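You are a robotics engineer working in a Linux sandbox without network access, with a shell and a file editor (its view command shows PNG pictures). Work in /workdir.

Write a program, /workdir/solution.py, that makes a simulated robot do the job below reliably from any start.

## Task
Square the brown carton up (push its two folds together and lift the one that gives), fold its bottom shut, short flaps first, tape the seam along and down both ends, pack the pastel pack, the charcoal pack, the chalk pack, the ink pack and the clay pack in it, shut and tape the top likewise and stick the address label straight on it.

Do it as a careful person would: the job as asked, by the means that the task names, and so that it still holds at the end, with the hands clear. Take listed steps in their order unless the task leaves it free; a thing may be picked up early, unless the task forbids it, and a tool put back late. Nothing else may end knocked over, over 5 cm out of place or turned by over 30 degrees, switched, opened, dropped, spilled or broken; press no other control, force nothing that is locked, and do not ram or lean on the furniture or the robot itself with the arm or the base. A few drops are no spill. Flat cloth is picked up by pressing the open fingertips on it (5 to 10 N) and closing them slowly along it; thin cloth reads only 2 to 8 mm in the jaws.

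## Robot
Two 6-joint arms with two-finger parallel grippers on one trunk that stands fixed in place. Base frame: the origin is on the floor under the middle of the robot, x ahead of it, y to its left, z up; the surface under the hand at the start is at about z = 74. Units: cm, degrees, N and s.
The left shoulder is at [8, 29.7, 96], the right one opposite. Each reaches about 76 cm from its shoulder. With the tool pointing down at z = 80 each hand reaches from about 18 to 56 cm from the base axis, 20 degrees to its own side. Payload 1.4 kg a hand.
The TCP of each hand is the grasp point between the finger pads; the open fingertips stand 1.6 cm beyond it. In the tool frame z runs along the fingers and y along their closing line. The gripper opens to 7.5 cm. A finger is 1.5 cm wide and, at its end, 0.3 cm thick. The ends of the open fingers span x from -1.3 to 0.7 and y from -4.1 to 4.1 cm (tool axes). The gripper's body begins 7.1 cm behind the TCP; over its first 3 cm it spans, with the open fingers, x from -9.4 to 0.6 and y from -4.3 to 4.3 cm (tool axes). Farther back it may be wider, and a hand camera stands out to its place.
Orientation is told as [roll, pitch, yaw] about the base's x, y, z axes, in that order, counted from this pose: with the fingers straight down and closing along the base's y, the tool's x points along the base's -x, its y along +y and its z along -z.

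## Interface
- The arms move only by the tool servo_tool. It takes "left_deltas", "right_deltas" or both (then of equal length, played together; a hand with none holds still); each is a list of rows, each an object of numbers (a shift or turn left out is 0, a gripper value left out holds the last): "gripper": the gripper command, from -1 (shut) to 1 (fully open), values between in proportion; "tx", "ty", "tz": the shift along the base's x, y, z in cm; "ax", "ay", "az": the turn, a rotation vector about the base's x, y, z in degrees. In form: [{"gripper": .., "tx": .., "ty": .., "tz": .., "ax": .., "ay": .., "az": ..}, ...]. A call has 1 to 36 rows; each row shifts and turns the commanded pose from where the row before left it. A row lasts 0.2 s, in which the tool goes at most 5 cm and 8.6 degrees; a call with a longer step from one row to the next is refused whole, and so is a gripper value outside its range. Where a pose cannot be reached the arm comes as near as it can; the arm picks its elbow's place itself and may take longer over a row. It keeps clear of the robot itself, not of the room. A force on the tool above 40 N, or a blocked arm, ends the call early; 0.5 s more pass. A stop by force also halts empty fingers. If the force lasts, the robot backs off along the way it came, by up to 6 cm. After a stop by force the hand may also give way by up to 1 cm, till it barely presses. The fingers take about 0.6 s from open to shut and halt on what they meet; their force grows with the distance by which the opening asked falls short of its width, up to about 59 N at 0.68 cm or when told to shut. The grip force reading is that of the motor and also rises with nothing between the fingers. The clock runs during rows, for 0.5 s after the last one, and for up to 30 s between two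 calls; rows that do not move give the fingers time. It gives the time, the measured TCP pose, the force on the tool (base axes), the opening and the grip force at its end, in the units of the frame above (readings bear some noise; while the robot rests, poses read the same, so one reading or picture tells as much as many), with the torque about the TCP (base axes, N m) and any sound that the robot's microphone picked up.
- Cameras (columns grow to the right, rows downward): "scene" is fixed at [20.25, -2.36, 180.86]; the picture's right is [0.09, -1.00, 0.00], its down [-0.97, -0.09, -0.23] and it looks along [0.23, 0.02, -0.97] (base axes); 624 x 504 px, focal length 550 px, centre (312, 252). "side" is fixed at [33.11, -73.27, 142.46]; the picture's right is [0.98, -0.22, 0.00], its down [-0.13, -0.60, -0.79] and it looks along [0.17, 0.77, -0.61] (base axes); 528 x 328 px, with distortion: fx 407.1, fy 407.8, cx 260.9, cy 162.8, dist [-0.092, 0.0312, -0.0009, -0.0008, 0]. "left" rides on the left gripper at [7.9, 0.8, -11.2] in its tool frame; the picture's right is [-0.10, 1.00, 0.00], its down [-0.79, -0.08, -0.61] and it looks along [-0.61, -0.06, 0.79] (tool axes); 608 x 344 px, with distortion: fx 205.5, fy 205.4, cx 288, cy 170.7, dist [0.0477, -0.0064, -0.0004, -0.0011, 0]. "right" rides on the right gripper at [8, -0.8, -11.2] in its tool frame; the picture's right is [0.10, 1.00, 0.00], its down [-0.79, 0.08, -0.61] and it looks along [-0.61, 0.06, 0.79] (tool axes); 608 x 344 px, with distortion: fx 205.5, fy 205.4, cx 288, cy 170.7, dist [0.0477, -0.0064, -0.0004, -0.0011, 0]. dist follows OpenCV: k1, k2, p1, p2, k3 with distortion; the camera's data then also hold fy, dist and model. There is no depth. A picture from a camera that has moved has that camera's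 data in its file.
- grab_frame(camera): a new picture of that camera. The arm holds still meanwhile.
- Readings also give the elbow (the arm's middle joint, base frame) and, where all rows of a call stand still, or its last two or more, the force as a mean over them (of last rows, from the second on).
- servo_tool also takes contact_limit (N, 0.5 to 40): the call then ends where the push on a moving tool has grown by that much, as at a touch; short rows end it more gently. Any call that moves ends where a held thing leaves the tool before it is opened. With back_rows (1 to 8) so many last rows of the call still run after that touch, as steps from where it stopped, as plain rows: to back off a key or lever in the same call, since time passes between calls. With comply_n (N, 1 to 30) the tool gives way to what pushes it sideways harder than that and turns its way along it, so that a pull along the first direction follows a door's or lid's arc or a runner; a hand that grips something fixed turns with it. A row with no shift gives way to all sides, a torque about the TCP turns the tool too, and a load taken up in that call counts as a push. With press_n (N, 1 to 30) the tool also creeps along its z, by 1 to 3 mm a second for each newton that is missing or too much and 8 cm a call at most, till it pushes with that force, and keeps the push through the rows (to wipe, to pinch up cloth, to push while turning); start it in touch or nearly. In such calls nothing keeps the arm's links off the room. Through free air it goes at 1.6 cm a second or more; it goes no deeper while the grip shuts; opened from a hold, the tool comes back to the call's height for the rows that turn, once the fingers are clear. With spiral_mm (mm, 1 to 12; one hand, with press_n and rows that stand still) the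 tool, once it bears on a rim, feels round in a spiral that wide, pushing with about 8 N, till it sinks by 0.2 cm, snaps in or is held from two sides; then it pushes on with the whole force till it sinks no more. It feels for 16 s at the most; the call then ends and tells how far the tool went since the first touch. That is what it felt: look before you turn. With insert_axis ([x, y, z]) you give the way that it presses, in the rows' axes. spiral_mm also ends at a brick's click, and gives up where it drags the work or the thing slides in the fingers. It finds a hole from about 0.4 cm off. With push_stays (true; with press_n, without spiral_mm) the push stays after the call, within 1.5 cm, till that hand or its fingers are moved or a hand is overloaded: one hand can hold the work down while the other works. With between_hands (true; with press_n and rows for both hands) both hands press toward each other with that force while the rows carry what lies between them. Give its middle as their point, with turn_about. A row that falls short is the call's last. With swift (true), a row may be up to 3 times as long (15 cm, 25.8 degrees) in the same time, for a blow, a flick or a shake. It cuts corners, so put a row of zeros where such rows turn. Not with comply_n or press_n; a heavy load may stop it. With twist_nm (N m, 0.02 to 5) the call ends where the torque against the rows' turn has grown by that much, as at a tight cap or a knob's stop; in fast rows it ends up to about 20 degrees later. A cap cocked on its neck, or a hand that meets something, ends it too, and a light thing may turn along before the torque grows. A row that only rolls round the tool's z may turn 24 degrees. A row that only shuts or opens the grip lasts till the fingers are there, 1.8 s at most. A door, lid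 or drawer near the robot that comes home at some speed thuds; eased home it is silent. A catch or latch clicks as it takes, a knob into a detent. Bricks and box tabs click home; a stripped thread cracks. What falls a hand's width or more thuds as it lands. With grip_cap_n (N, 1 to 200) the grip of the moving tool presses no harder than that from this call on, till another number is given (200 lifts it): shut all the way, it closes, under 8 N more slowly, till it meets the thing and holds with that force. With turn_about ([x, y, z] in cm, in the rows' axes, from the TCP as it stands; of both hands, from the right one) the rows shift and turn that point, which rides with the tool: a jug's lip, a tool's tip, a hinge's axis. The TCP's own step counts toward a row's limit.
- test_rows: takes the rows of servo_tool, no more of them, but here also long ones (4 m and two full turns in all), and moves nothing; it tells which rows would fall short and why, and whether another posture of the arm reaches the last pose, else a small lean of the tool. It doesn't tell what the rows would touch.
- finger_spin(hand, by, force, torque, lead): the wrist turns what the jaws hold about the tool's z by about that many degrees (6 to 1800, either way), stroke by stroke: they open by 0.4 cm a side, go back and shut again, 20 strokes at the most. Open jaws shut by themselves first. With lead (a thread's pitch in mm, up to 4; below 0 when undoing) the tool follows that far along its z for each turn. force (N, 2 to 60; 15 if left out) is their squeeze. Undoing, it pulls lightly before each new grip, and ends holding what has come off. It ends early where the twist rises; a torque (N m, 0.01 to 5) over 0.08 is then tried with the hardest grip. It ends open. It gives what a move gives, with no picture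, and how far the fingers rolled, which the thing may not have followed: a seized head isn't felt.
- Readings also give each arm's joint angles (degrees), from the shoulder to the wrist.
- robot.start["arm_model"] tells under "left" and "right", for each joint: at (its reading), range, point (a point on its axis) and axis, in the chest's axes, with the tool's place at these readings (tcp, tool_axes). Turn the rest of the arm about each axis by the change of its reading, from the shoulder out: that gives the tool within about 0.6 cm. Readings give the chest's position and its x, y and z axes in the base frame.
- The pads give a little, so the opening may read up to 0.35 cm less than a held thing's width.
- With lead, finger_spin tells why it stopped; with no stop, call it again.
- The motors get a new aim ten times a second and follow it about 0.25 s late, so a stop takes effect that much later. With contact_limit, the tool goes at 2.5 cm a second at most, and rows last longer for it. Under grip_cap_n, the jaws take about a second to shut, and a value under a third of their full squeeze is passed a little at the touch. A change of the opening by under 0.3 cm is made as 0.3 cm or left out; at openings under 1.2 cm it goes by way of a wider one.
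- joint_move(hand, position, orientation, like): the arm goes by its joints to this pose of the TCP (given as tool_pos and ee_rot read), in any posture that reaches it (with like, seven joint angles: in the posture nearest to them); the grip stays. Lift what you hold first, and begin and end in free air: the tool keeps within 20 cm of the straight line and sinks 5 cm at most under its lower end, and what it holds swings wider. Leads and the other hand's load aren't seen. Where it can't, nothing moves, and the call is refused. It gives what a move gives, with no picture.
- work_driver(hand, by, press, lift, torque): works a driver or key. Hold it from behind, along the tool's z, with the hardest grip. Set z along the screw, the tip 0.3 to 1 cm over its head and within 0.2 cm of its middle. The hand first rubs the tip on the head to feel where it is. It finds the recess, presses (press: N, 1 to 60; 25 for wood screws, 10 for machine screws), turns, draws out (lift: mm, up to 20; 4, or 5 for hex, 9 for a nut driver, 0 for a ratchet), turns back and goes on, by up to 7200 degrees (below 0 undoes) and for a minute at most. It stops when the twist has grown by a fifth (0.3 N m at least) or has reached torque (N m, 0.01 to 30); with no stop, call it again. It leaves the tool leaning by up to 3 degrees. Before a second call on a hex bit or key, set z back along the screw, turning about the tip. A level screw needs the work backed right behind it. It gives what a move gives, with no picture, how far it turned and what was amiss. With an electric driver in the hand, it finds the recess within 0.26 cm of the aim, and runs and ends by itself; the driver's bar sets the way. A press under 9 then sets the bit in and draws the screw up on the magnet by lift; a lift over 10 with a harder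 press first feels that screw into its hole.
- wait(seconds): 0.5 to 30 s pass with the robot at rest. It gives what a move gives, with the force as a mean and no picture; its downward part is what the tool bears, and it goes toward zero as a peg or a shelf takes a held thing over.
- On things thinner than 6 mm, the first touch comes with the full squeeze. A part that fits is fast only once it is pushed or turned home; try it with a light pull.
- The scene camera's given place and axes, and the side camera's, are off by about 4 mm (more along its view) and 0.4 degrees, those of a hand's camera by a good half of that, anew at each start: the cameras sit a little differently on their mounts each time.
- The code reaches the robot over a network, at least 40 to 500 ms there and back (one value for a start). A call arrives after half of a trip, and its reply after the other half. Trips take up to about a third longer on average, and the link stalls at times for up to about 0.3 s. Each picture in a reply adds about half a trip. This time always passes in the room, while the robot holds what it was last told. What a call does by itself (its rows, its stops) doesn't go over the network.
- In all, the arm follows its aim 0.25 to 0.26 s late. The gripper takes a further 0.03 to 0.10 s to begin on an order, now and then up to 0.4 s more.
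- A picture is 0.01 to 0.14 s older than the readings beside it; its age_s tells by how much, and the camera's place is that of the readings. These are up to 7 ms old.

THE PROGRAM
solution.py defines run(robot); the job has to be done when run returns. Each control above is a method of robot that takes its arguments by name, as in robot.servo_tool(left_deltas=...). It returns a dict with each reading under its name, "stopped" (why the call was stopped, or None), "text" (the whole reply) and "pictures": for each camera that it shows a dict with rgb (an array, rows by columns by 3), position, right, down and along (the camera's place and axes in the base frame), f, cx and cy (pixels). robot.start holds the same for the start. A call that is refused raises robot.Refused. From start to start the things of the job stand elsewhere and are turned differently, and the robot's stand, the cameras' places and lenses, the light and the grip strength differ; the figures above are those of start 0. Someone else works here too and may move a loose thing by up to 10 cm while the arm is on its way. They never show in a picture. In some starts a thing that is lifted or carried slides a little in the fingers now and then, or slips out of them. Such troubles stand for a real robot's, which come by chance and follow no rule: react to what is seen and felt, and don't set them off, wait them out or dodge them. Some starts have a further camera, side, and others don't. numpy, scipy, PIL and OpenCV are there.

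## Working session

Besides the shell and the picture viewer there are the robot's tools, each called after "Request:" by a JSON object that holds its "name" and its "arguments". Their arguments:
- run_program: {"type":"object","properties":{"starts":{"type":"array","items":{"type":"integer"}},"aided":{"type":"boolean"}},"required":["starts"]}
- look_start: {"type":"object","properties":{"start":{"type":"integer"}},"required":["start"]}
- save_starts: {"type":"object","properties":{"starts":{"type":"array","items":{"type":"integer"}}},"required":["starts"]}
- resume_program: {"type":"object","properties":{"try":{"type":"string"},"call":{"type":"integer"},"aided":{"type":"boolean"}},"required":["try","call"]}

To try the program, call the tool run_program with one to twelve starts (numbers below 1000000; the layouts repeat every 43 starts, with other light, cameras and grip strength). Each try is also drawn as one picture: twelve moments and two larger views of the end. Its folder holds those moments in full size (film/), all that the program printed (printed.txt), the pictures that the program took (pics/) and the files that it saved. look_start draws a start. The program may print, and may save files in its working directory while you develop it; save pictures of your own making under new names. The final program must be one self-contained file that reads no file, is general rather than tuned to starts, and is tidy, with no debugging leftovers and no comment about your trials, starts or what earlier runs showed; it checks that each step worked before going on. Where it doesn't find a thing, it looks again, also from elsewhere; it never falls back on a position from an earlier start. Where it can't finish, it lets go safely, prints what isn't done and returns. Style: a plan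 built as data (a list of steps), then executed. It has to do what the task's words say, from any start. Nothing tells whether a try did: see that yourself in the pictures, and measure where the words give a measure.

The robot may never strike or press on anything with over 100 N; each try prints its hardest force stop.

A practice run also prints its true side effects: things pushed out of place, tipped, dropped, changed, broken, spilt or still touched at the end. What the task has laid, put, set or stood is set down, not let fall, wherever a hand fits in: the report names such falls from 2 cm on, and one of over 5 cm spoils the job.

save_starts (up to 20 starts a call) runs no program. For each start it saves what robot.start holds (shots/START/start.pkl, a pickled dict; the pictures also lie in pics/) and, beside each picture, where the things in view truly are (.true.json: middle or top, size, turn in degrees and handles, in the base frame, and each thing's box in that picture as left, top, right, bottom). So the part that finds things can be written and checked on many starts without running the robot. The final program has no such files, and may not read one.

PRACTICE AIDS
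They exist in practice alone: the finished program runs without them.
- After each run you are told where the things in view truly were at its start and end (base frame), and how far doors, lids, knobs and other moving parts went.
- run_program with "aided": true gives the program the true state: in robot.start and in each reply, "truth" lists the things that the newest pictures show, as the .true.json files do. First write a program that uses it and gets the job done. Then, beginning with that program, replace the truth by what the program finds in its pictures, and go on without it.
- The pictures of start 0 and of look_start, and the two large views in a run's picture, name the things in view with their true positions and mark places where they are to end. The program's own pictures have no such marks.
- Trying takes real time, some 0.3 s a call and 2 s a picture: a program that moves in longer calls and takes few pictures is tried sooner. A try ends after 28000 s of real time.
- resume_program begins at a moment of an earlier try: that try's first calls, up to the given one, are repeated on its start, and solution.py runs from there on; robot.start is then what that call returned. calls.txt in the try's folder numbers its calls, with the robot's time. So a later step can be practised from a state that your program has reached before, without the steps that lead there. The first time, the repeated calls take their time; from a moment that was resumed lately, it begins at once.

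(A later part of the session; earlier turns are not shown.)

```bash
cd /workdir; cat parts/p0*; cat parts/p1*
```

```text
"""Squares up, tapes, packs, shuts and labels the brown carton.

Lengths are in cm, angles in degrees and forces in N, in the robot's base frame.
A pose is a pair (point, rotation matrix).
"""
import re
from contextlib import suppress
from functools import partial

import cv2
import numpy as np
from scipy.ndimage import distance_transform_edt, map_coordinates
from scipy.optimize import minimize
from scipy.spatial.transform import Rotation

X, Y, Z = np.eye(3)
DOWN = np.diag([-1.0, 1.0, -1.0])
SIDE = {"left": 1, "right": -1}
UNMOVED = (np.zeros(3), np.eye(3))
TABLE = 74.0


class Failed(Exception):
    """A step did not work. It tells how many steps back the work has to be taken up again."""

    def __init__(self, words, back=0):
        super().__init__(words)
        self.back = back


def vec(*values):
    return np.array(values, float)


def norm(v):
    return np.linalg.norm(v, axis=-1)


def unit(v):
    return v / norm(v)[..., None]


def sin(degrees):
    return np.sin(np.radians(degrees))


def cos(degrees):
    return np.cos(np.radians(degrees))


def heading(v):
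    return np.degrees(np.arctan2(v[..., 1], v[..., 0]))


def wrap(degrees, period=360):
    return (degrees + period / 2) % period - period / 2


def turn(axis, degrees):
    return Rotation.from_rotvec(np.multiply.outer(np.radians(degrees), unit(axis))).as_matrix()


def turn_between(a, b):
    return Rotation.from_matrix(b @ a.T).as_rotvec(degrees=True)


def frame(z, x):
    """The rotation whose z axis is z and whose x axis is nearest to x."""
    z = unit(z)
    y = unit(np.cross(z, x))
    return np.stack([np.cross(y, z), y, z], -1)


def at_height(point, z):
    return vec(point[0], point[1], z)


def shifted(pose, by):
    return pose[0] + by, pose[1]


def backed(pose, by):
    """The pose drawn back along its fingers."""
    return pose[0] - by * pose[1][:, 2], pose[1]


def compose(outer, inner):
    return outer[0] + outer[1] @ inner[0], outer[1] @ inner[1]


def undo(pose):
    return -pose[0] @ pose[1], pose[1].T


def placing(spot, point, rotation):
    """The pose that puts a spot given in tool axes on a point."""
    return point - rotation @ spot, rotation


# ---------------------------------------------------------------- the arms

UPPER_ARM, FOREARM, WRIST, HAND, HAND_OFFSET, ELBOW_KINK = 26.4, 25.22, 7.4, 16.63, 4.4, 13.76
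JOINT_LOW, JOINT_HIGH = vec(-148, -88, 27, -88, 2, -118), vec(173, 118, 175, 88, 178, 118)
JOINT_STIFFNESS = vec(80, 80, 80, 10, 10, 10) * 100
OPEN, NO_LOAD, GUN_SAG, OUT_OF_REACH = 7.5, np.zeros((0, 4)), 5, "out of reach"


def arm_base(hand):
    return vec(6, 30 * SIDE[hand], 96)


def forward(hand, q):
    """Tool point, tool axes and the chain shoulder, elbow, wrist, hand for joint angles (..., 6)."""
    s = SIDE[hand]
    q1, q2, q3, q4, q5, q6 = (q[..., i, None] for i in range(6))
    out = cos(q1) * X - s * sin(q1) * Y
    side = np.cross(Z, out)
    shoulder = arm_base(hand) + 2 * out
    elbow = shoulder + UPPER_ARM * (sin(q2) * out + cos(q2) * Z)
    wrist = elbow + FOREARM * (sin(q2 + q3 - ELBOW_KINK) * out + cos(q2 + q3 - ELBOW_KINK) * Z)
    link = sin(q2 + q3 + q4) * out + cos(q2 + q3 + q4) * Z
    root = wrist + WRIST * link
    z = sin(q5) * link - s * cos(q5) * side
    across = sin(q5) * side + s * cos(q5) * link
    y = cos(q6) * across - s * sin(q6) * np.cross(z, across)
    x = np.cross(y, z)
    return root + HAND * z + HAND_OFFSET * x, np.stack([x, y, z], -1), (shoulder, elbow, wrist, root)


def inverse(hand, point, rotation):
    """Joint angles for poses, and their margin in degrees; an arm near full stretch has little margin, too."""
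    s = SIDE[hand]
    x, y, z = (rotation[..., i] for i in range(3))
    d = point - HAND * z - HAND_OFFSET * x - arm_base(hand)
    out = unit(d * (1, 1, 0))
    side = np.cross(Z, out)
    swing = np.degrees(np.arcsin(np.clip((z * side).sum(-1), -1, 1)))
    pitch = np.degrees(np.arctan2(-z[..., 2], (z * out).sum(-1)))
    link = cos(pitch)[..., None] * out - sin(pitch)[..., None] * Z
    u, v = (d * out).sum(-1) - 2 - WRIST * cos(pitch), d[..., 2] + WRIST * sin(pitch)
    span = np.hypot(u, v)
    bend = np.degrees(np.arccos(np.clip((span ** 2 - UPPER_ARM ** 2 - FOREARM ** 2) / (2 * UPPER_ARM * FOREARM), -1, cos(14.5))))
    q2 = np.degrees(np.arctan2(u, v) - np.arctan2(FOREARM * sin(bend), UPPER_ARM + FOREARM * cos(bend)))
    q3 = bend + ELBOW_KINK
    across = cos(swing)[..., None] * side - sin(swing)[..., None] * link
    roll = np.degrees(np.arctan2((np.cross(across, y) * z).sum(-1), (across * y).sum(-1)))
    q = np.stack([-s * heading(d), q2, q3, pitch - q2 - q3 + 90, 90 + s * swing, -s * roll], -1)
    slack = UPPER_ARM + FOREARM - span
    return q, np.minimum(np.minimum(q - JOINT_LOW, JOINT_HIGH - q).min(-1), 2.5 * (slack - 0.4))


def stacked(poses):
    return np.array([pose[0] for pose in poses]), np.array([pose[1] for pose in poses])


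def truly(hand, q, errors):
    """The pose of an arm that reads these joint angles, given the errors of its six joints and of its place."""
    return shifted(forward(hand, q + errors[:6]), errors[6:])


def told(hand, points, rotations, errors):
    """The joint angles that an arm with these errors reads at true poses."""
    return inverse(hand, points - errors[6:], rotations)[0] - errors[:6]


def commands(hand, poses, errors):
    """What to ask of an arm with these errors; at a joint's limit, the tool's turn gives way."""
    points, rotations = stacked(poses)
    for _ in range(3):
        q = np.clip(told(hand, points, rotations, errors), JOINT_LOW + 1, JOINT_HIGH - 1)
        rotations = truly(hand, q, errors)[1]
    return list(zip(*forward(hand, q)[:2]))


def pushing(hand, pose, spot, force):
    """The aim with which the soft joints bring a spot of the tool to bear with this force at this pose."""
    q = inverse(hand, *pose)[0]
    point, rotation, _ = forward(hand, q + np.vstack([np.zeros(6), 0.01 * np.eye(6)]))
    spots = point + rotation @ spot
    torque = (spots[1:] - spots[0]) @ force / np.radians(0.01)
    return forward(hand, np.clip(q + np.degrees(torque / JOINT_STIFFNESS), JOINT_LOW + 1, JOINT_HIGH - 1))[:2]


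def bearing(hand, spot, point, rotation, force):
    """The aim with which a spot of the tool bears on a point with this force."""
    return pushing(hand, placing(spot, point, rotation), spot, force)


def hand_balls(width):
    """Balls (x, y, z, radius) in tool axes that fill the gripper and its camera."""
    finger = [(-0.3, 0.2, 1.0, 0.6), (-0.6, 0.3, -0.8, 1.0), (-2.2, 0.3, -1.0, 0.7), (-0.8, 0.7, -3.2, 1.3),
              (-3.8, 0.5, -3.4, 1.2), (-1.0, 0.9, -5.8, 1.5), (-4.0, 0.8, -5.8, 1.5), (-6.6, 0.6, -6.0, 1.3)]
    balls = [(x, s * (y + width / 2), z, r) for x, y, z, r in finger for s in (-1, 1)]
    balls += [(x, y, -8.8, 1.8) for x in (-1.2, -4.4, -7.6) for y in (-3, 0, 3)]
    balls += [(-4.4, 0, -12.5, 3.3), (1.5, 0, -12, 1.0), (4.5, 0, -12, 1.0), (8.5, 0, -12.2, 2.0)]
    return np.array(balls)


def arm_balls(hand, q, balls):
    """Centres (..., n, 3) and radii (n) of the balls of a whole arm."""
    point, rotation, (shoulder, elbow, wrist, root) = forward(hand, q)
    motor = root + 5.2 * np.cross(unit(root - wrist), unit(np.cross(Z, wrist - arm_base(hand))))
    links = [elbow + f * (wrist - elbow) for f in (0, 0.25, 0.5, 0.75, 1)] + [root, motor, (shoulder + elbow) / 2]
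    tool = point[..., None, :] + balls[:, :3] @ np.swapaxes(rotation, -1, -2)
    return np.concatenate([np.stack(links, -2), tool], -2), np.r_[5, 4, 3.6, 3.6, 4, 4, 3.4, 4.5, balls[:, 3]]


def block(centre, half, rotation=np.eye(3)):
    return vec(*centre), rotation, vec(*half)


def block_distance(solid, points):
    centre, rotation, half = solid
    d = np.abs((points - centre) @ rotation) - half
    return norm(np.maximum(d, 0)) + np.minimum(d.max(-1), 0)


BODY = {"body plate": block((-4, 0, 82.5), (20.5, 45, 3.7)), "body mast": block((-4.4, 0, 130), (2.5, 2.5, 45)),
        **{f"body {hand}": block(arm_base(hand) - 4 * Z, (5, 4.5, 7.2)) for hand in SIDE}}


def body_gap(hand, q, balls):
    """The least gap between an arm and the robot's body, or between its hand and its own upper arm."""
    centres, radii = arm_balls(hand, q, balls)
    shoulder, elbow = (point[..., None, :] for point in forward(hand, q)[2][:2])
    tool = centres[..., -len(balls):, :] - shoulder
    share = np.clip((tool * (elbow - shoulder)).sum(-1, keepdims=True) / UPPER_ARM ** 2, 0, 1)
    gaps = [block_distance(solid, centres) - radii for solid in BODY.values()]
    return np.concatenate(gaps + [norm(tool - share * (elbow - shoulder)) - balls[:, 3] - 3.3], -1).min(-1)


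def part_way(a, b, share):
    return a[0] + share * (b[0] - a[0]), Rotation.from_rotvec(share * turn_between(a[1], b[1]), degrees=True).as_matrix() @ a[1]


def paced(hand, way):
    """A pose for each row of a way through four sets of joint angles, slower at its ends."""
    f = np.linspace(0, 3, 241)
    q = np.array([np.interp(f, range(4), joint) for joint in way.T]).T
    points, rotations, _ = forward(hand, q)
    spins = Rotation.from_matrix(rotations[1:] @ np.swapaxes(rotations[:-1], 1, 2)).magnitude()
    rows = np.max([norm(np.diff(points, axis=0)) / 4.6, np.degrees(spins) / 8, np.abs(np.diff(q, axis=0)).max(1) / 10], 0)
    rows = np.r_[0, np.cumsum(rows * np.interp(f[1:], (0, 0.3, 2.6, 3), (1.6, 1, 1, 1.8)) + 1e-6)]
    marks = np.interp(np.linspace(0, rows[-1], int(rows[-1]) + 2)[1:], rows, f)
    return list(zip(*forward(hand, np.array([np.interp(marks, range(4), joint) for joint in way.T]).T)[:2]))


class Rig:
    """Moves the arms, and knows what they must keep clear of."""

    def __init__(self, robot):
        self.robot, self.reading, self.sounds = robot, robot.start, ""
        self.adrift = set()
        self.errors = dict.fromkeys(SIDE, np.zeros(9))
        self.aim, self.asked = ({hand: self.read_pose(hand) for hand in SIDE} for _ in range(2))
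        self.held, self.load = dict.fromkeys(SIDE), dict.fromkeys(SIDE, NO_LOAD)
        self.solids = {"table": block((80, 0, TABLE - 5), (70, 120, 5)), **BODY}
        self.random = np.random.default_rng(0)

    def read_pose(self, hand):
        rotation = Rotation.from_euler("xyz", self.reading[hand + "_ee_rot"], degrees=True).as_matrix()
        return vec(*self.reading[hand + "_tool_pos"]), rotation @ DOWN

    def corrected(self, hand, pose):
        return truly(hand, inverse(hand, *pose)[0], self.errors[hand])

    def pose(self, hand):
        return self.corrected(hand, self.read_pose(hand))

    def spot(self, hand, spot):
        point, rotation = self.pose(hand)
        return point + rotation @ spot

    def width(self, hand):
        return self.reading[hand + "_width"]

    def force(self, hand):
        return vec(*self.reading[hand + "_force"])

    def hold(self, hand, name, balls=NO_LOAD):
        """Keeps what a hand carries, and its bulk as balls in tool axes."""
        self.held[hand], self.load[hand] = name, balls

    def call(self, control, **arguments):
        reply = getattr(self.robot, control)(**arguments)
        self.sounds += "".join(line for line in reply["text"].splitlines() if "heard" in line)
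        if "left_tool_pos" in reply:
            self.reading = reply
        return reply

    def wait(self, seconds):
        self.call("wait", seconds=seconds)

    def rows(self, hand, path):
        """The rows that lead a hand through poses, and what it has been asked after none, one and more of them."""
        rows, asked = [], [self.asked[hand]]
        for pose in commands(hand, path, self.errors[hand]):
            shift, spin = pose[0] - asked[-1][0], turn_between(asked[-1][1], pose[1])
            share = 1 / max(1, norm(shift) / 4.95, norm(spin) / 8.5)
            rows.append(dict(zip(("tx", "ty", "tz", "ax", "ay", "az"), (share * np.r_[shift, spin]).round(4).tolist())))
            asked.append(part_way(asked[-1], pose, share))
        return rows, asked

    def play(self, paths, widths=None, hold=0, may_stop=False, **options):
        """Runs the hands through lists of poses, a row each. Where they may stop, it tells why they did.

        A hand goes on where it grazes the edge of its reach, and where a thing that it only pushed leaves its open fingers.
        """
        count, done, lost = max(len(path) for path in paths.values()) + hold, 0, 0
        paths = {hand: path + path[-1:] * (count - len(path)) for hand, path in paths.items()}
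        while done < count:
            parts = {hand: self.rows(hand, path[done:done + 36]) for hand, path in paths.items()}
            for hand, width in (widths or {}).items():
                parts[hand][0][0]["gripper"] = float(np.clip(2 * width / OPEN - 1, -1, 1))
            reply = self.call("servo_tool", **{hand + "_deltas": rows for hand, (rows, _) in parts.items()}, **options)
            short = re.search(r"(left|right) hand out of reach.*?row (\d+):.*?short by ([\d.]+) cm and ([\d.]+)", reply["text"])
            played, stop = int(short[2]) if short else min(36, count - done), reply["stopped"]
            done += played
            for hand, (_, asked) in parts.items():
                self.aim[hand], self.asked[hand] = paths[hand][done - 1], asked[played]
            if stop:
                self.take_up()
            elif short:
                hand, lost = short[1], lost + float(short[3]) + float(short[4]) / 5 + 0.2
                self.adrift.add(hand)
                if lost > 3 or "other arm" in short[0]:
                    stop, self.asked[hand] = OUT_OF_REACH, parts[hand][1][played - 1]
                    self.aim[hand] = self.corrected(hand, self.asked[hand])
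            if stop:
                gone = re.search(r"row (\d+) \((left|right) hand\): the held thing left", stop)
                if gone and not self.held[gone[2]] and self.width(gone[2]) > 1:
                    done -= max(played - int(gone[1]), 1)
                elif may_stop:
                    return stop
                else:
                    raise Failed(f"the move was stopped: {stop}")
        return None

    def take_up(self):
        """Goes on from where the hands are read to be, as the robot does after a stop."""
        for hand in SIDE:
            self.aim[hand], self.asked[hand] = self.pose(hand), self.read_pose(hand)
            self.adrift.add(hand)

    def strayed(self, hand):
        """Whether a hand is farther from what it was asked than its load explains."""
        (point, rotation), asked = self.read_pose(hand), self.asked[hand]
        return max(norm(point - asked[0]), norm(turn_between(rotation, asked[1])) / 2.5) > (11 if self.held[hand] == "gun" else 3.8)

    def in_free_air(self, hand):
        return self.clearance(hand, inverse(hand, *stacked([self.aim[hand], self.pose(hand)]))[0]).min() > 2

    def rejoin(self, hand):
        """Gives a hand that was stopped, has fallen short or has strayed a known command again, if it is in free air."""
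        if (hand in self.adrift or self.strayed(hand)) and self.in_free_air(hand):
            pose = self.read_pose(hand) if self.strayed(hand) else self.asked[hand]
            dbg(self, "STRAYED" if self.strayed(hand) else "rejoin", hand, self.read_pose(hand)[0] - self.asked[hand][0], turn_between(self.asked[hand][1], self.read_pose(hand)[1]))
            with suppress(self.robot.Refused):
                self.call("joint_move", hand=hand, position=pose[0].tolist(), like=self.reading[hand + "_joint angles"],
                          orientation=Rotation.from_matrix(pose[1] @ DOWN).as_euler("xyz", degrees=True).tolist())
                self.aim[hand], self.asked[hand] = self.corrected(hand, pose), pose
                self.adrift.discard(hand)

    def follow(self, ways, speed=3.0, spin=7.0, **options):
        """Moves the hands together on straight lines through lists of poses."""
        paths = {hand: [self.aim[hand]] for hand in ways}
        for goals in zip(*ways.values()):
            count = 1
            for hand, goal in zip(ways, goals):
                last = paths[hand][-1]
                joints = np.abs(inverse(hand, *goal)[0] - inverse(hand, *last)[0]).max()
                count = max(count, norm(goal[0] - last[0]) / speed, norm(turn_between(last[1], goal[1])) / spin, joints / 9)
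            for hand, goal in zip(ways, goals):
                last = paths[hand][-1]
                paths[hand] += [part_way(last, goal, share) for share in np.linspace(0, 1, int(count + 1.9999))[1:]]
        return self.play({hand: path[1:] for hand, path in paths.items()}, **options)

    def line(self, hand, *poses, width=None, **options):
        return self.follow({hand: poses}, widths=None if width is None else {hand: width}, **options)

    def shift(self, hand, by, **options):
        return self.line(hand, shifted(self.aim[hand], by), **options)

    def grip(self, hand, width, **options):
        if self.line(hand, self.aim[hand], width=width, hold=3, may_stop=True, **options):
            self.wait(0.5)

    def settle(self, hand, point, within=0.2, tries=2):
        """Takes out what friction and load leave between the tool and a point."""
        for _ in range(tries):
            error = point - self.pose(hand)[0]
            if norm(error) > within:
                self.shift(hand, error, hold=1)

    def gaps(self, hand, q, width=None, ignore=(), other=True):
        """The gaps between an arm, with its load, and each of the solids, the robot's body and the other arm."""
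        balls = np.vstack([hand_balls(self.width(hand) if width is None else width), self.load[hand]])
        centres, radii = arm_balls(hand, q, balls)
        if self.held[hand] == "gun":
            load = slice(-len(self.load[hand]), None)
            centres, radii = np.concatenate([centres, centres[..., load, :] - GUN_SAG * Z], -2), np.r_[radii, radii[load]]
        gaps = [(block_distance(solid, centres) - radii).min(-1) for name, solid in self.solids.items()
                if not name.startswith(ignore)]
        gaps.append(body_gap(hand, told(hand, *forward(hand, q)[:2], self.errors[hand]), balls[:len(hand_balls(0))]) - 0.7)
        if other:
            far = "right" if hand == "left" else "left"
            balls = np.vstack([hand_balls(self.width(far)), self.load[far]])
            others, sizes = arm_balls(far, inverse(far, *self.pose(far))[0], balls)
            squares = (centres ** 2).sum(-1)[..., None] + (others ** 2).sum(-1) - 2 * centres @ others.T
            gaps.append((np.sqrt(np.maximum(squares, 0)) - radii[:, None] - sizes).min((-1, -2)) - 3.5)
        return np.array(gaps)

    def clearance(self, *arm, **options):
        return self.gaps(*arm, **options).min(0)

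    def route(self, hand, goal, width):
        """Joint angles through which an arm gets to a pose with room to spare."""
        (start, _), (end, margin) = inverse(hand, *self.aim[hand]), inverse(hand, *goal)
        if margin < 0:
            raise Failed(f"the {hand} arm cannot reach {goal[0].round()}")
        ends = self.gaps(hand, np.array([[start, end]]), width) - 0.3
        f = np.linspace(0, 1, 25)
        wanted = np.minimum(3, np.minimum(ends[..., :1] + 8 * f, ends[..., 1:] + 8 * (1 - f)))
        mix = np.array([np.interp(f, (0, 1 / 3, 2 / 3, 1), row) for row in np.eye(4)]).T
        best = straight = start + np.linspace(0, 1, 4)[:, None] * (end - start)
        cost, short, shortenings = np.inf, np.inf, 0
        for spread in (0, 10, 15, 25, 25, 15, 30, 10, 20, 10, 30, 10, 5):
            ways = best + np.zeros((60 if spread else 1, 1, 1))
            if short < 0.2:
                ways, spread = ways[:30] + self.random.uniform(0, 0.6, (30, 4, 6)) * (straight - best), 3
                shortenings += 1
            ways[:, 1:3] += spread * self.random.normal(size=(len(ways), 1, 6)) * (0.7, 1, 1, 1, 1, 0.5)
            ways[:, 1:3] += spread * self.random.normal(size=(len(ways), 2, 6)) * 0.4
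            ways[:, 1:3] = np.clip(ways[:, 1:3], JOINT_LOW + (5, 60, 32, 2, 8, 0), JOINT_HIGH - (5, 5, 4, 2, 8, 0))
            ways[:, 1:3, 2] = np.maximum(ways[:, 1:3, 2], 75 - ways[:, 1:3, 1])
            lack = np.maximum(wanted - self.gaps(hand, mix @ ways, width), 0).max((0, -1))
            costs = 500 * np.maximum(lack, 0.15) + norm(np.diff(ways, axis=1)).sum(-1)
            if costs.min() < cost:
                best, cost, short = ways[costs.argmin()], costs.min(), lack[costs.argmin()]
            if short < 0.2 and (shortenings == 4 or abs(best - straight).max() < 10):
                break
        if short > 2:
            raise Failed(f"the {hand} arm finds no free way to {goal[0].round()}")
        return best

    def travel(self, hand, goal, width=None, hold=0):
        """Moves a hand through free air, round what is in the way."""
        for _ in range(3):
            self.rejoin(hand)
            way = self.route(hand, goal, None if width is None else max(width, self.width(hand)))
            stop = self.play({hand: paced(hand, way)}, None if width is None else {hand: width}, hold, may_stop=True)
            if not stop and self.strayed(hand):
                dbg(self, "STRAYED at end", hand, self.read_pose(hand)[0] - self.asked[hand][0], turn_between(self.asked[hand][1], self.read_pose(hand)[1]))
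                stop = OUT_OF_REACH if self.in_free_air(hand) else f"the {hand} hand is held up"
            if stop != OUT_OF_REACH:
                break
        if stop:
            raise Failed(f"the move was stopped: {stop}")
        self.rejoin(hand)
```

```bash
cd /workdir; cat parts/p2*; cat parts/p3*
```

```text
# ---------------------------------------------------------------- pictures

# Hues as (log red/green, log blue/green), counted from the blue mat's.
HUES = {
    "mat": [(0, 0), (0.08, -0.03), (-0.06, 0.04)],
    "grey": [(0.24, -0.17), (0.32, -0.25)],
    "brown": [(0.48, -0.48), (0.56, -0.58)],
    "orange": [(0.7, -0.72), (0.82, -0.95), (0.92, -1.3)],
    "yellow": [(0.42, -0.9), (0.5, -1.3)],
    "red": [(0.72, -0.3), (1.0, -0.34), (1.35, -0.5)],
    "green": [(0.05, -0.42), (-0.15, -0.56), (-0.35, -0.72)],
    "blue": [(0.1, 0.17), (0, 0.3), (-0.12, 0.45)],
}
COLOURS = list(HUES) + ["dark", "white", "hidden"]
HIDDEN = COLOURS.index("hidden")
MAT_TONE = vec(-0.25, 0.16, 4.7)
CORNERS = np.array([(x, y, z) for x in (-1, 1) for y in (-1, 1) for z in (-1, 1)])


def colour_map(rgb):
    """For each pixel, its place in COLOURS."""
    log = np.log(cv2.GaussianBlur(rgb.astype(np.float32), (0, 0), 0.6) + 4)
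    tone = np.stack([log[..., 0] - log[..., 1], log[..., 2] - log[..., 1], log.mean(-1)], -1)
    mat = (norm(tone[..., :2] - MAT_TONE[:2]) < 0.2) & (tone[..., 2] > 3.8)
    tone -= np.median(tone[mat], 0) if mat.sum() > 3000 else MAT_TONE
    colours = np.argmin([np.min([np.hypot(tone[..., 0] - a, tone[..., 1] - b) for a, b in hues], 0) for hues in HUES.values()], 0)
    mat = (norm(tone[..., :2]) < 0.1).astype(np.float32)
    light = tone[..., 2] - cv2.blur(mat * tone[..., 2], (51, 51)) / (cv2.blur(mat, (51, 51)) + 0.02)
    grey = colours == COLOURS.index("grey")
    colours[grey & (light < -0.3)] = COLOURS.index("dark")
    colours[grey & (light > 0.3)] = COLOURS.index("white")
    return colours.astype(np.uint8)


def corners(solid):
    centre, rotation, half = solid
    return centre + (CORNERS * half) @ rotation.T


def hand_parts(pose, width):
    """The fingers and the gripper's body as convex sets of points."""
    finger = np.array([(x, y, z) for z, wide, thick in ((1.8, 1.2, 0.5), (-4.5, 7, 2.4), (-7.1, 9, 2.4))
                       for x in (0.9, -wide) for y in (width / 2 - 0.15, width / 2 + thick)])
    body = corners(block((-4.4, 0, -8.6), (5.2, 5.5, 1.7)))
    return [pose[0] + part @ pose[1].T for part in (finger, finger * (1, -1, 1), body)]


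class View:
    """A picture sorted into colours, with the robot's own arms blanked."""

    def __init__(self, picture, rig=None, correction=UNMOVED):
        rotation = Rotation.from_matrix(np.array([picture[name] for name in ("right", "down", "along")]).T).as_matrix()
        self.origin, self.axes = compose(correction, (vec(*picture["position"]), rotation))
        self.focal = vec(picture["f"], picture.get("fy", picture["f"]))
        self.centre = vec(picture["cx"], picture["cy"])
        self.rgb = picture["rgb"]
        if "dist" in picture:
            matrix = np.array([(self.focal[0], 0, self.centre[0]), (0, self.focal[1], self.centre[1]), (0, 0, 1)])
            self.rgb = cv2.undistort(self.rgb, matrix, vec(*picture["dist"]))
        self.colours = colour_map(self.rgb)
        hidden = (self.rgb.max(-1) == 0).astype(np.uint8) if "dist" in picture else np.zeros_like(self.colours)
        for hand in SIDE if rig else ():
            pose = rig.pose(hand)
            hidden |= self.outline(hand_parts(pose, rig.width(hand)))
            if norm(pose[0] - self.origin) > 15:
                centres, radii = arm_balls(hand, inverse(hand, *pose)[0], hand_balls(0)[-4:])
                for pixel, depth, radius in zip(self.project(centres), self.depth(centres), radii + 1):
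                    if depth > radius:
                        cv2.circle(hidden, tuple(pixel.astype(int).tolist()), int(self.focal[0] * radius / depth), 1, -1)
        self.colours[hidden > 0] = HIDDEN

    def depth(self, points):
        return (points - self.origin) @ self.axes[:, 2]

    def project(self, points):
        local = (points - self.origin) @ self.axes
        return self.centre + self.focal * np.clip(local[..., :2] / np.maximum(local[..., 2:], 0.5), -20, 20)

    def on_level(self, pixels, z):
        """Where the sight lines of pixels meet a height."""
        rays = np.concatenate([(pixels - self.centre) / self.focal, np.ones_like(pixels[..., :1])], -1) @ self.axes.T
        return self.origin + rays * (z - self.origin[2]) / np.minimum(rays[..., 2:], -1e-3)

    def weights(self, other=0.0, **weights):
        return np.array([weights.get(name, 0 if name == "hidden" else other) for name in COLOURS], np.float32)[self.colours]

    def colour_at(self, points):
        pixels = self.project(points).round().astype(int)
        inside = ((pixels >= 0) & (pixels < self.colours.shape[::-1])).all(-1)
        pixels = pixels * inside[..., None]
        return np.array(COLOURS)[np.where(inside, self.colours[pixels[..., 1], pixels[..., 0]], HIDDEN)]

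    def outline(self, parts):
        """The pixels that convex sets of points cover."""
        mask = np.zeros_like(self.colours)
        for part in parts:
            if self.depth(part).max() > 1:
                cv2.fillConvexPoly(mask, cv2.convexHull((self.project(part) * 16).round().astype(np.int32)), 1, shift=4)
        return mask

    def blank(self, *solids):
        self.colours[self.outline([corners(solid) for solid in solids]) > 0] = HIDDEN

    def share(self, parts, *colours):
        """The part of an outline's visible pixels that has one of these colours, and their number."""
        seen = self.colours[(self.outline(parts) > 0) & (self.colours != HIDDEN)]
        return np.isin(seen, [COLOURS.index(name) for name in colours]).sum() / max(len(seen), 1), len(seen)

    def patches(self, z, least, *colours):
        """The points, at a height, of each patch of these colours that covers so many square cm; largest first."""
        mask = np.isin(self.colours, [COLOURS.index(name) for name in colours]).astype(np.uint8)
        mask = cv2.morphologyEx(cv2.morphologyEx(mask, cv2.MORPH_OPEN, np.ones((2, 2))), cv2.MORPH_CLOSE, np.ones((3, 3)))
        count, labels, stats, _ = cv2.connectedComponentsWithStats(mask)
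        found = []
        for label in 1 + np.flatnonzero(stats[1:, 4] > 12):
            points = self.on_level(np.argwhere(labels == label)[:, ::-1].astype(float), z)
            area = np.sum(self.depth(points) ** 3) / self.focal.prod() / (self.origin[2] - z)
            if area > least:
                found.append((area, points))
        return [points for _, points in sorted(found, key=lambda item: -item[0])]

    def spots(self, z, apart, *colours):
        """The thickest spots of these colours, at a height and so far apart."""
        mask = np.isin(self.colours, [COLOURS.index(name) for name in colours]).astype(np.uint8)
        thickness = cv2.distanceTransform(cv2.morphologyEx(mask, cv2.MORPH_CLOSE, np.ones((2, 2))), cv2.DIST_L2, 5)
        rows, columns = np.nonzero((thickness >= cv2.dilate(thickness, np.ones((7, 7)))) & (thickness > 1.5))
        points = self.on_level(np.stack([columns, rows], -1).astype(float), z)
        sizes, found = thickness[rows, columns] * self.depth(points) / self.focal[0], []
        for i in np.argsort(-sizes):
            if 0.45 < sizes[i] < 5 and all(norm(points[i, :2] - other) > apart for other in found):
                found.append(points[i, :2])
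        return found

    def fit(self, layers, starts, steps, doubt=lambda values: 0):
        """The values with which a shape best covers its colours.

        Each layer is a function from values to convex parts, with a weight for each pixel.
        """
        def cost(values):
            return doubt(values) - sum(cv2.sumElems(cv2.copyTo(weights, self.outline(shape(values))))[0] for shape, weights in layers)

        def refine(values, scale):
            simplex = values + scale * np.vstack([np.zeros(len(steps)), np.diag(steps)])
            return minimize(cost, values, method="Nelder-Mead", options=dict(initial_simplex=simplex, xatol=0.1 * scale, fatol=1e9)).x

        best = min((refine(values, 1) for values in sorted((vec(*start) for start in starts), key=cost)[:4]), key=cost)
        return refine(refine(best, 0.5), 0.25)

# ---------------------------------------------------------------- the things; a place is (x, y, yaw)

PACKS = {"pastel": ("orange", vec(8.5, 5.6, 2.4)), "charcoal": ("dark", vec(10, 4, 2.2)),
         "chalk": ("green", vec(8.2, 5.2, 2.8)), "ink": ("blue", vec(6.2, 4.2, 4)), "clay": ("red", vec(7, 4.5, 2.4))}
LABEL, LABEL_Z = vec(11.4, 7.6, 0), 81.5
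GUN_Z, ROLL, ROLLER, GUN_WEIGHT_AT = 76.9, vec(13, 2.6, 0), vec(23.5, -3.5, 0), vec(11, 1, 0)
HANDLE = block((0.3, 0, 0), (6.3, 1.15, 1.5))
HALF_LONG, HALF_SHORT, FLAP = 11.2, 7.7, 7.5
FLAPS = ("left", "right", "near", "far")
BOTTOM_UP, UPRIGHT, LID = 91.3, 83.9, 0.55  # the heights of the upper short flaps' creases, and of the shut lid over them


def on(place, local, z=0):
    """Points given in a place's own axes, their heights counted from z."""
    return vec(place[0], place[1], z) + np.asarray(local) @ turn(Z, place[2]).T


def standing(place, size, floor=TABLE):
    return block((place[0], place[1], floor + size[2] / 2), vec(*size) / 2, turn(Z, place[2]))


def disc(centre, radius, low, high):
    return np.array([centre + vec(radius * cos(a), radius * sin(a), z) for a in range(0, 360, 20) for z in (low, high)])


def flat_panels(place):
    panels = ((7.5, 22, 25.3, 0.2), (-11, 15, 24.5, 0.4), (11, 15, 24.5, 0.8), (-7.5, 22, 25.3, 1.1))
    return [block(on(place, (s, 0, up), TABLE), (long / 2, wide / 2, 0.18), turn(Z, place[2])) for s, long, wide, up in panels]


def flat_shape(place):
    return [corners(panel) for panel in flat_panels(place)]


def gun_handle(place):
    return [on(place, corners(HANDLE), GUN_Z), on(place, disc(ROLL, 3.6, 2.7, 2.8), GUN_Z)]


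def gun_roll(place):
    return [on(place, disc(ROLL, 5.3, -2.4, 2.4), GUN_Z)]


def label_shape(place, z=LABEL_Z):
    return [corners(standing(place, LABEL, z))]


def middle(points):
    return points[:, :2].mean(0)


def find_flat(view, near=None):
    """The place of the flat carton; its yaw runs along its length, to the left."""
    weights = view.weights(brown=1, mat=-1)
    spots = [near[:2]] if near is not None else [middle(p) for p in view.patches(TABLE, 60, "brown") if middle(p)[0] < 70]
    starts = [(x + dx, y + dy, yaw) for x, y in spots[:3] for dx in (-4, 0, 4) for dy in (-4, 0, 4) for yaw in range(50, 131, 10)]
    if starts:
        place = view.fit([(flat_shape, weights)], starts, (2, 2, 5))
        rim = on(place, [(21.5 * side, 4 * i, 1) for side in (-1, 1) for i in range(-2, 3)]
                 + [(5 * i, 15.5 * side, 1) for side in (-1, 1) for i in range(-3, 4)], TABLE)
        if view.share(flat_shape(place), "brown")[0] > 0.85 and np.mean(view.colour_at(rim) == "brown") < 0.2:
            return place
    return None


def axes(place):
    """The ways along the carton to its left end, and across it away from the robot."""
    return turn(Z, place[2]) @ X, turn(Z, place[2]) @ -Y


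def tube_shape(place):
    """The walls of the squared carton that lies on a long side; a fourth value is the angle at its corners."""
    along, across = axes(place)
    foot = [at_height(place, TABLE) + side * HALF_LONG * along for side in (-1, 1)]
    ring = foot + [point + 2 * HALF_SHORT * (sin(place[3]) * Z + cos(place[3]) * along) for point in foot[::-1]]
    return [np.array([point + end * across for point in (ring[i - 1], ring[i]) for end in (-12.4, 12.4)]) for i in range(4)]


def carton_shape(place, crease, flaps):
    """The standing carton with its flaps folded by these angles; a fourth value is the angle at its corners."""
    a, b = turn(Z, place[2] + (90 - place[3]) / 2) @ X * HALF_LONG, turn(Z, place[2] + (90 + place[3]) / 2) @ X * HALF_SHORT
    parts, floor = [], []
    for out, edge, angle in zip((a, -a, b, -b), (b, b, a, a), (flaps[name] for name in FLAPS)):
        rim = at_height(place, crease + 0.2) + out + np.array([edge, -edge])
        inward = -unit(out - edge * (out @ edge) / (edge @ edge))
        floor.append(rim - (crease + 0.2 - TABLE) * Z)
        parts += [np.vstack([rim, floor[-1]]), np.vstack([rim, rim + FLAP * (cos(angle) * Z + sin(angle) * inward)])]
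    return parts + [np.vstack(floor)] * (crease == UPRIGHT)


def find_brown(view, shape, near, slack=4):
    """The place and corner angle with which a shape of the carton fits the picture."""
    weights = view.weights(brown=1, orange=0.5, mat=-1)
    expected, scale = np.r_[near[:3], 90], vec(1, 1, 4, slack)
    far = [middle(patch) for patch in view.patches(TABLE + 10, 80, "brown", "orange") if norm(middle(patch) - near[:2]) < 25]
    for starts in ([expected + (x, y, yaw, 0) for x in (-2, 0, 2) for y in (-2, 0, 2) for yaw in (-10, 0, 10)],
                   [(x, y, near[2] + yaw, 90) for x, y in far[:2] for yaw in range(-90, 90, 15)]):
        if starts:
            place = view.fit([(shape, weights)], starts, (1, 1, 4, 4), lambda values: 4 * np.abs((values - expected) / scale).sum())
            bare, count = view.share(shape(place), "mat")
            brown = view.share(shape(place), "brown", "orange")[0]
            if bare < 0.06 and brown > 0.55 and count > 0.15 * view.outline(shape(place)).sum():
                return place
    return None


def find_pack(view, name, likely, floor=TABLE):
    """The place of a pack that lies flat at a height, at a spot that is likely."""
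    colour, size = PACKS[name]

    def shape(place, grown=0):
        return [corners(standing(place, size + (grown, grown, 0), floor))]

    def band(place):
        return [on(place, size * [(x, y, 1) for x in (0.14, 0.42) for y in (-0.46, 0.46)], floor)]

    body = view.weights(-1, **{"grey": 0.3, "white": 0.3, "brown": -0.7, colour: 1})
    layers = [(shape, 1.3 * body), (lambda place: shape(place, 1.6), -0.3 * body), (band, view.weights(white=0.7, **{colour: -0.7}))]
    best, best_mark = None, 0.55
    for x, y in [spot for spot in view.spots(floor + size[2], 4, colour) if likely(spot)][:8]:
        starts = [(x + d * cos(yaw), y + d * sin(yaw), yaw) for yaw in range(0, 360, 20) for d in (0, 1.5, 3)]
        place = view.fit(layers, starts, (1, 1, 8))
        (own, count), (wide, wide_count) = (view.share(shape(place, grown), colour, "white", "grey") for grown in (0, 2.4))
        spill = (wide * wide_count - own * count) / max(wide_count - count, 1)
        mark = min(own, 3 * view.share(shape(place), colour)[0], 0.2 + view.share(band(place), "white", "grey")[0],
                   1.3 * count / max(view.outline(shape(place)).sum(), 1)) - 0.6 * max(spill - 0.25, 0)
        if mark > best_mark and all(likely(on(place, (side * size[0] / 2, 0, 0))[:2]) for side in (-1, 1)):
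            best, best_mark = place, mark
    return best


def find_gun(view, near=None):
    """The place of the tape gun's handle; its yaw points to the nose."""
    layers = [(gun_handle, view.weights(-1, red=1)), (gun_roll, view.weights(-1, red=0.5, orange=1, yellow=0.5, brown=0.4))]
    spots = [middle(patch) for patch in view.patches(GUN_Z + 2, 8, "red")]
    starts = [(*(spot - turn(Z, yaw)[:2] @ part), yaw) for spot in spots for part in (0 * ROLL, ROLL) for yaw in range(-180, 180, 15)]
    starts = starts if near is None else [near] + [start for start in starts if norm(near[:2] - start[:2]) < 14]
    if starts:
        place = view.fit(layers, starts, (1, 1, 5))
        (red, count), (roll, _) = view.share(gun_handle(place)[:1], "red"), view.share(gun_roll(place), "red", "orange", "brown")
        if red > 0.7 and roll > 0.7 and count > 0.4 * view.outline(gun_handle(place)[:1]).sum() > 0:
            return place
    return None


def find_label(view, z=LABEL_Z, near=None, least=0.75):
    """The place of the address label; its yaw runs along its length."""
    weights = view.weights(-1, white=1, grey=-0.2, dark=-0.5)
    best, best_mark = None, least
    for patch in view.patches(z, 25, "white"):
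        x, y = middle(patch)
        if np.ptp(patch, axis=0).max() > 20 or (norm(near[:2] - (x, y)) > 14 if near is not None else not (45 < x < 95 and -45 < y < 5)):
            continue
        place = view.fit([(lambda p: label_shape(p, z), weights)], [(x, y, yaw) for yaw in range(-90, 90, 10)], (1, 1, 5))
        rim = on(place, [(x, y, 0) for x in range(-2, 7) for y in (-4.8, 4.8)], z)
        mark = view.share(label_shape(place, z), "white", "grey")[0] - np.mean(view.colour_at(rim) == "white")
        if mark > best_mark:
            best, best_mark = vec(place[0], place[1], wrap(place[2], 180)), mark
    return best


def find_room(view):
    """The table's front edge, and solids for the wall, its window sill, the board and the cloth."""
    patches = view.patches(TABLE, 40, "mat")
    if not patches:
        raise Failed("the table is not in view")
    mat = np.vstack([patch for patch in patches if abs(middle(patch)[1] - 5) < 50 and 15 < middle(patch)[0] < 95])
    front, left = np.percentile(mat[:, 0], 0.3), np.percentile(mat[:, 1], 99.8)
    lines = np.arange(0, 31, 3)
    ends = np.array([np.max(mat[abs(mat[:, 1] - y) < 1, 0], initial=55) for y in lines])
    slope = np.median([(ends[j] - ends[i]) / (lines[j] - lines[i]) for j in range(len(lines)) for i in range(j)])
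    board = (np.median(ends - slope * lines), 0, -np.degrees(np.arctan(np.clip(slope, -0.3, 0.3))))
    right = max([y for y in range(-20, 0) if view.colour_at(on(board, (3.5, y, 0), TABLE)) == "mat"], default=-20)
    solids = {"wall": block((50, max(left, 40) + 6, 110), (90, 5, 60)), "sill": block((front - 37.5, max(left, 40), 98), (40, 5, 3)),
              "board": block(on(board, (5, right + 30, 95)), (5, 30, 21), turn(Z, board[2]))}
    cloth = [patch for patch in view.patches(TABLE + 2, 25, "yellow") if middle(patch)[1] < -30]
    low, high = np.percentile(cloth[0], (0.5, 99.5), axis=0) if cloth else (vec(35, -70, 76), vec(65, -42, 76))
    solids["cloth"] = block((low + high) / 2, (high - low) / 2 + (0, 0, 3))
    return front, solids


def around(place, distance):
    return lambda spot: norm(spot - place[:2]) < distance
```

```bash
cd /workdir; cat parts/p4*
```

```text
# ---------------------------------------------------------------- looking round

TIP = vec(0, 0, 1.6)
PARKED = {"left": (vec(11, 11, 99), turn(Z, -80) @ DOWN), "right": (vec(11, -47, 99), turn(Z, -80) @ DOWN)}
ASIDE = (vec(30, 28, 97), turn(Z, -40) @ DOWN)
# Joint angles, the same for both arms: high ones to search from, and unlike ones that show how far the joints are off.
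LOOKOUTS = np.array([(0, 0, 82, 86, 90, 0), (25, 12, 72, 84, 90, -5), (15, -18, 100, 84, 90, 35)])
POSTURES = np.array([(-7, 41, 75, 75, 38, 0), (8, 17, 103, 34, 62, 67), (43, 24, 84, 55, 72, 89), (55, 25, 92, 68, 117, 41),
                     (20, 7, 117, 46, 91, 37), (34, -4, 134, 25, 113, -20), (29, 12, 112, 65, 95, -75), (21, 31, 77, 61, 91, -35)])
LASTING_ERRORS, PASSING_ERRORS = vec(1.5, 1.5, 1.5, 4, 2.5, 3, 2, 1.2, 0.8), vec(0.25, 0.25, 0.25, 0.6, 0.6, 0.5, 0.1, 0.1, 0.1)


def leaning(towards, lean, roll=0):
    """Tool axes with the fingers leant from straight down towards a heading; unrolled, the camera is underneath."""
    return turn(Z, towards) @ turn(Y, -lean) @ DOWN @ turn(Z, roll)


def margin(hand, *poses):
    return inverse(hand, *stacked(poses))[1].min()


def footprint(place, size, z=TABLE + 1):
    """Points that cover a thing's outline at a height."""
    return on(place, [(x * size[0], y * size[1], 0) for x in np.linspace(-0.5, 0.5, 5) for y in (-0.5, 0, 0.5)], z)


class Job(Rig):
    """The robot with what it knows of the things."""

    def __init__(self, robot):
        super().__init__(robot)
        self.front, self.work, self.pack_taken_at, self.loosened, self.places = None, None, None, False, {}
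        self.crease, self.flaps, self.anchors, self.grasp, self.skew = BOTTOM_UP, dict.fromkeys(FLAPS, 0), set(), None, 0
        self.failures, self.off_across = 0, 0
        self.solids["wall"] = block((50, 47, 110), (90, 5, 60))
        self.solids["things"] = block((60, 0, TABLE), (45, 70, 8))

    def picture(self, camera):
        return self.call("grab_frame", camera=camera)["pictures"][camera]

    def view(self, camera="scene"):
        picture = self.picture(camera)
        return View(picture, self, compose(self.pose(camera), undo(self.read_pose(camera))) if camera in SIDE else UNMOVED)

    def views(self, name):
        """Looks at a thing: first as the arms are, then with them out of the way, then from elsewhere."""
        yield self.view()
        self.park(*[hand for hand in SIDE if not self.held[hand]])
        yield self.view()
        if "side" in self.robot.start["pictures"]:
            yield self.view("side")
        hand = "right" if name in ("gun", "label") else "left"
        for q in LOOKOUTS:
            if not self.held[hand] and self.clearance(hand, q) > 2:
                self.travel(hand, forward(hand, q)[:2], hold=2)
                yield self.view(hand)

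    def park(self, *hands):
        for hand in hands:
            if norm(self.aim[hand][0] - PARKED[hand][0]) > 3:
                self.travel(hand, PARKED[hand])

    def room(self, hand, poses, width=0, ignore=()):
        """The least joint margin and the least gap of an arm at these poses."""
        q, margins = inverse(hand, *stacked(poses))
        return margins.min(), self.clearance(hand, q, width, ignore, other=False).min() if margins.min() > 0 else 0

    def gap(self, points, *ignore):
        return min(block_distance(solid, points).min() for name, solid in self.solids.items() if not name.startswith(("table", *ignore)))

    def note(self, name, place):
        """Keeps a thing's place, and its bulk as something to keep clear of."""
        self.places[name] = place
        if name in PACKS:
            self.solids[name] = standing(place, PACKS[name][1])
        elif name == "flat":
            self.solids["carton"] = standing(place, (37.5, 25, 1.2))
        elif name == "tube":
            self.solids["carton"] = standing(place, (23.5, 25, 15.8))
        elif name == "carton":
            self.solids["carton"] = standing(place, (22.8, 15.8, self.crease + LID - TABLE + max(FLAP * cos(min(self.flaps.values())), 1.2)))
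        elif name == "label":
            self.solids["feeder"] = standing((*on(place, (2.6, 0, 0))[:2], place[2]), (12, 12, LABEL_Z - TABLE))
        elif name == "gun":
            self.solids["gun handle"] = standing((*on(place, (1, 0, 0))[:2], place[2]), (14, 2.4, 4.5))
            for yaw in (0, 60, 120):
                self.solids[f"gun roll {yaw}"] = standing((*on(place, ROLL)[:2], yaw), (9.8, 5.6, 5.6))
            self.solids["gun nose"] = standing((*on(place, (21, -2, 0))[:2], place[2]), (7.5, 5.5, 5.8))

    def forget(self, name):
        self.solids = {key: solid for key, solid in self.solids.items() if not key.startswith(name)}

    def on_table(self, spot):
        return self.front < spot[0] < self.front + 55 and -25 < spot[1] < 55 and all(
            block_distance(self.solids[name], at_height(spot, TABLE + 2)) > -1 for name in ("wall", "board", "carton") if name in self.solids)

    def seek(self, view, name):
        """Looks for a thing in one picture, and notes it. Tells whether it was seen."""
        if name in PACKS:
            view.blank(*[(centre, rotation, half + 0.8) for key, (centre, rotation, half) in self.solids.items() if key.startswith(("feeder", "gun"))])
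            place = find_pack(view, name, self.on_table)
        elif name == "tube":
            place = find_brown(view, tube_shape, self.places[name], 0.5)
            place = place if place is not None and abs(place[3] - 90) < 25 else None
        elif name == "carton":
            place = find_brown(view, lambda values: carton_shape(values, self.crease, self.flaps), self.places[name])
        elif name == "label":
            place = find_label(view, least=0.88 - 0.15 * self.failures)
        else:
            place = {"flat": find_flat, "gun": find_gun}[name](view, self.places.get(name))
        dbg(self, "seek", name, place)
        if place is not None:
            self.note(name, place)
        return place is not None

    def find(self, name):
        if not any(self.seek(view, name) for view in self.views(name)):
            raise Failed(f"the {name} is nowhere to be seen")
        return self.places[name]

    def seek_near(self, name):
        """Looks at a pack with the left hand's camera, else from elsewhere. Tells how far it is from where it was."""
        known, here = self.places[name], self.aim["left"]
        place = find_pack(self.view("left"), name, lambda spot: around(known, 18)(spot) and self.on_table(spot))
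        dbg(self, "seek near", name, place)
        if place is None:
            self.park("left")
            place = self.find(name)
            self.travel("left", here, hold=1)
        self.note(name, place)
        return norm((place - known)[:2])

    def moved(self, name, by=1.5):
        """Looks again as the arms are, and tells whether a thing is no longer where it was."""
        known = self.places[name]
        return self.seek(self.view(), name) and max(norm(self.places[name][:2] - known[:2]), abs(self.places[name][2] - known[2]) / 5) > by


class Sighting:
    """A hand camera's picture, which tells how far the outlines of things on the mat lie from where they should."""

    def __init__(self, hand, pose, view):
        self.hand, self.view, self.q = hand, view, inverse(hand, *pose)[0]
        self.mount = compose(undo(pose), (view.origin, view.axes))
        mat, hidden = (view.colours == COLOURS.index("mat")).astype(np.uint8), view.colours == HIDDEN
        mat = cv2.morphologyEx(cv2.morphologyEx(mat, cv2.MORPH_OPEN, np.ones((3, 3))), cv2.MORPH_CLOSE, np.ones((3, 3)))
        hidden[[0, -1]] = hidden[:, [0, -1]] = True
        mat = mat[tuple(distance_transform_edt(hidden, return_indices=True)[1])] > 0
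        self.inside = cv2.GaussianBlur(np.where(mat, distance_transform_edt(mat) - 0.5, 0.5 - distance_transform_edt(~mat)), (0, 0), 1)
        self.free = distance_transform_edt(~hidden)

    def sample(self, image, points, errors):
        """A picture's values at points, for an arm with these errors."""
        self.view.origin, self.view.axes = compose(truly(self.hand, self.q, errors), self.mount)
        return map_coordinates(image, self.view.project(points).T[::-1], order=1, mode="nearest")

    def misses(self, solids, errors):
        """How far inside the mat the solids' outlines lie, in pixels, and how that grows with each error."""
        parts = [corners(solid) for solid in solids]
        points = np.vstack([np.linspace(part[i], part[i ^ bit], int(norm(part[i] - part[i ^ bit]) / 1.2) + 2)[1:-1]
                            for part in parts for i in range(8) for bit in (1, 2, 4) if i & bit])
        points = points[(self.sample(self.free, points, errors) > 3) & (self.view.depth(points) > 3)]
        points = points[self.sample(cv2.distanceTransform(self.view.outline(parts), cv2.DIST_L2, 3), points, errors) < 1.1]
        slopes = [self.sample(self.inside, points, errors + step) - self.sample(self.inside, points, errors - step) for step in np.eye(9) / 10]
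        return self.sample(self.inside, points, errors), 5 * np.array(slopes).T


def fit_errors(sightings, flat, packs):
    """How far an arm's joints and place are off, and the share of the outlines that then fits.

    Each posture has errors of its own besides, from play and sag.
    """
    spread = np.r_[LASTING_ERRORS, np.tile(PASSING_ERRORS, len(sightings))]
    values, pick = np.zeros(len(spread)), np.eye(len(spread)).reshape(-1, 9, len(spread))
    for scale in np.geomspace(40, 1, 24):
        normal, pull, fitting = np.diag(spread ** -2), -values / spread ** 2, []
        for each, mix in zip(sightings, pick[0] + pick[1:]):
            misses, slopes = each.misses(flat + packs * int(scale < 6), mix @ values)
            weighted = (slopes @ mix).T / (1 + (misses / scale) ** 2) ** 2 / (2 * min(scale, 10)) ** 2
            normal, pull = normal + weighted @ slopes @ mix, pull - weighted @ misses
            fitting += list(abs(misses) < 2)
        values += np.linalg.solve(normal, pull)
    return values[:9], sum(fitting) / max(len(fitting), 200)


def calibrate(job, hand):
    """Looks at the things in several postures, and so learns where a hand truly is."""
    sightings = []
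    for q in POSTURES:
        job.travel(hand, forward(hand, q)[:2], width=0, hold=2)
        picture = job.picture(hand)
        sightings.append(Sighting(hand, job.read_pose(hand), View(picture, job)))
    job.park(hand)
    errors, fitting = fit_errors(sightings, flat_panels(job.places["flat"]), [job.solids[name] for name in PACKS])
    dbg(job, "errors", errors, 100 * fitting)
    if job.moved("flat", 0.8) or fitting < 0.35:
        raise Failed(f"the {hand} hand's pictures do not agree with the scene camera's")
    job.errors[hand] = errors
    job.aim[hand] = job.corrected(hand, job.asked[hand])


def choose_work_place(job):
    """The spot where the carton can turn freely, in good reach and with room for the gun's nose at its right end."""
    def cost(spot):
        outline = np.vstack([footprint((*spot, yaw), (22.8, 15.8)) for yaw in (90, 120, TAPING_YAW)])
        nose = on((*spot, TAPING_YAW), [(s, 0, 5) for s in (-14, -17)], TABLE)
        return (norm((spot - (41, 0)) * (1, 0.7)) + 4 * max(0, job.front + 9.5 - spot[0])
                + 4 * max(0, 2 - job.gap(outline, "carton", "body", "gun", *PACKS)) + 4 * max(0, 3 - job.gap(nose, "carton", "gun", *PACKS)))

    return min((vec(x, y) for x in np.arange(39, 44, 0.5) for y in np.arange(-2, 2.6, 0.5)), key=cost)


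def survey(job):
    """Finds the room and all the things."""
    job.park(*SIDE)
    view = job.view()
    job.front, solids = find_room(view)
    job.solids.update(solids)
    for name in [name for name in ("flat", "label", "gun", *PACKS) if not job.seek(view, name)]:
        job.find(name)
    job.forget("things")
    job.work = choose_work_place(job)
    dbg(job, "work", job.work, job.front)
```

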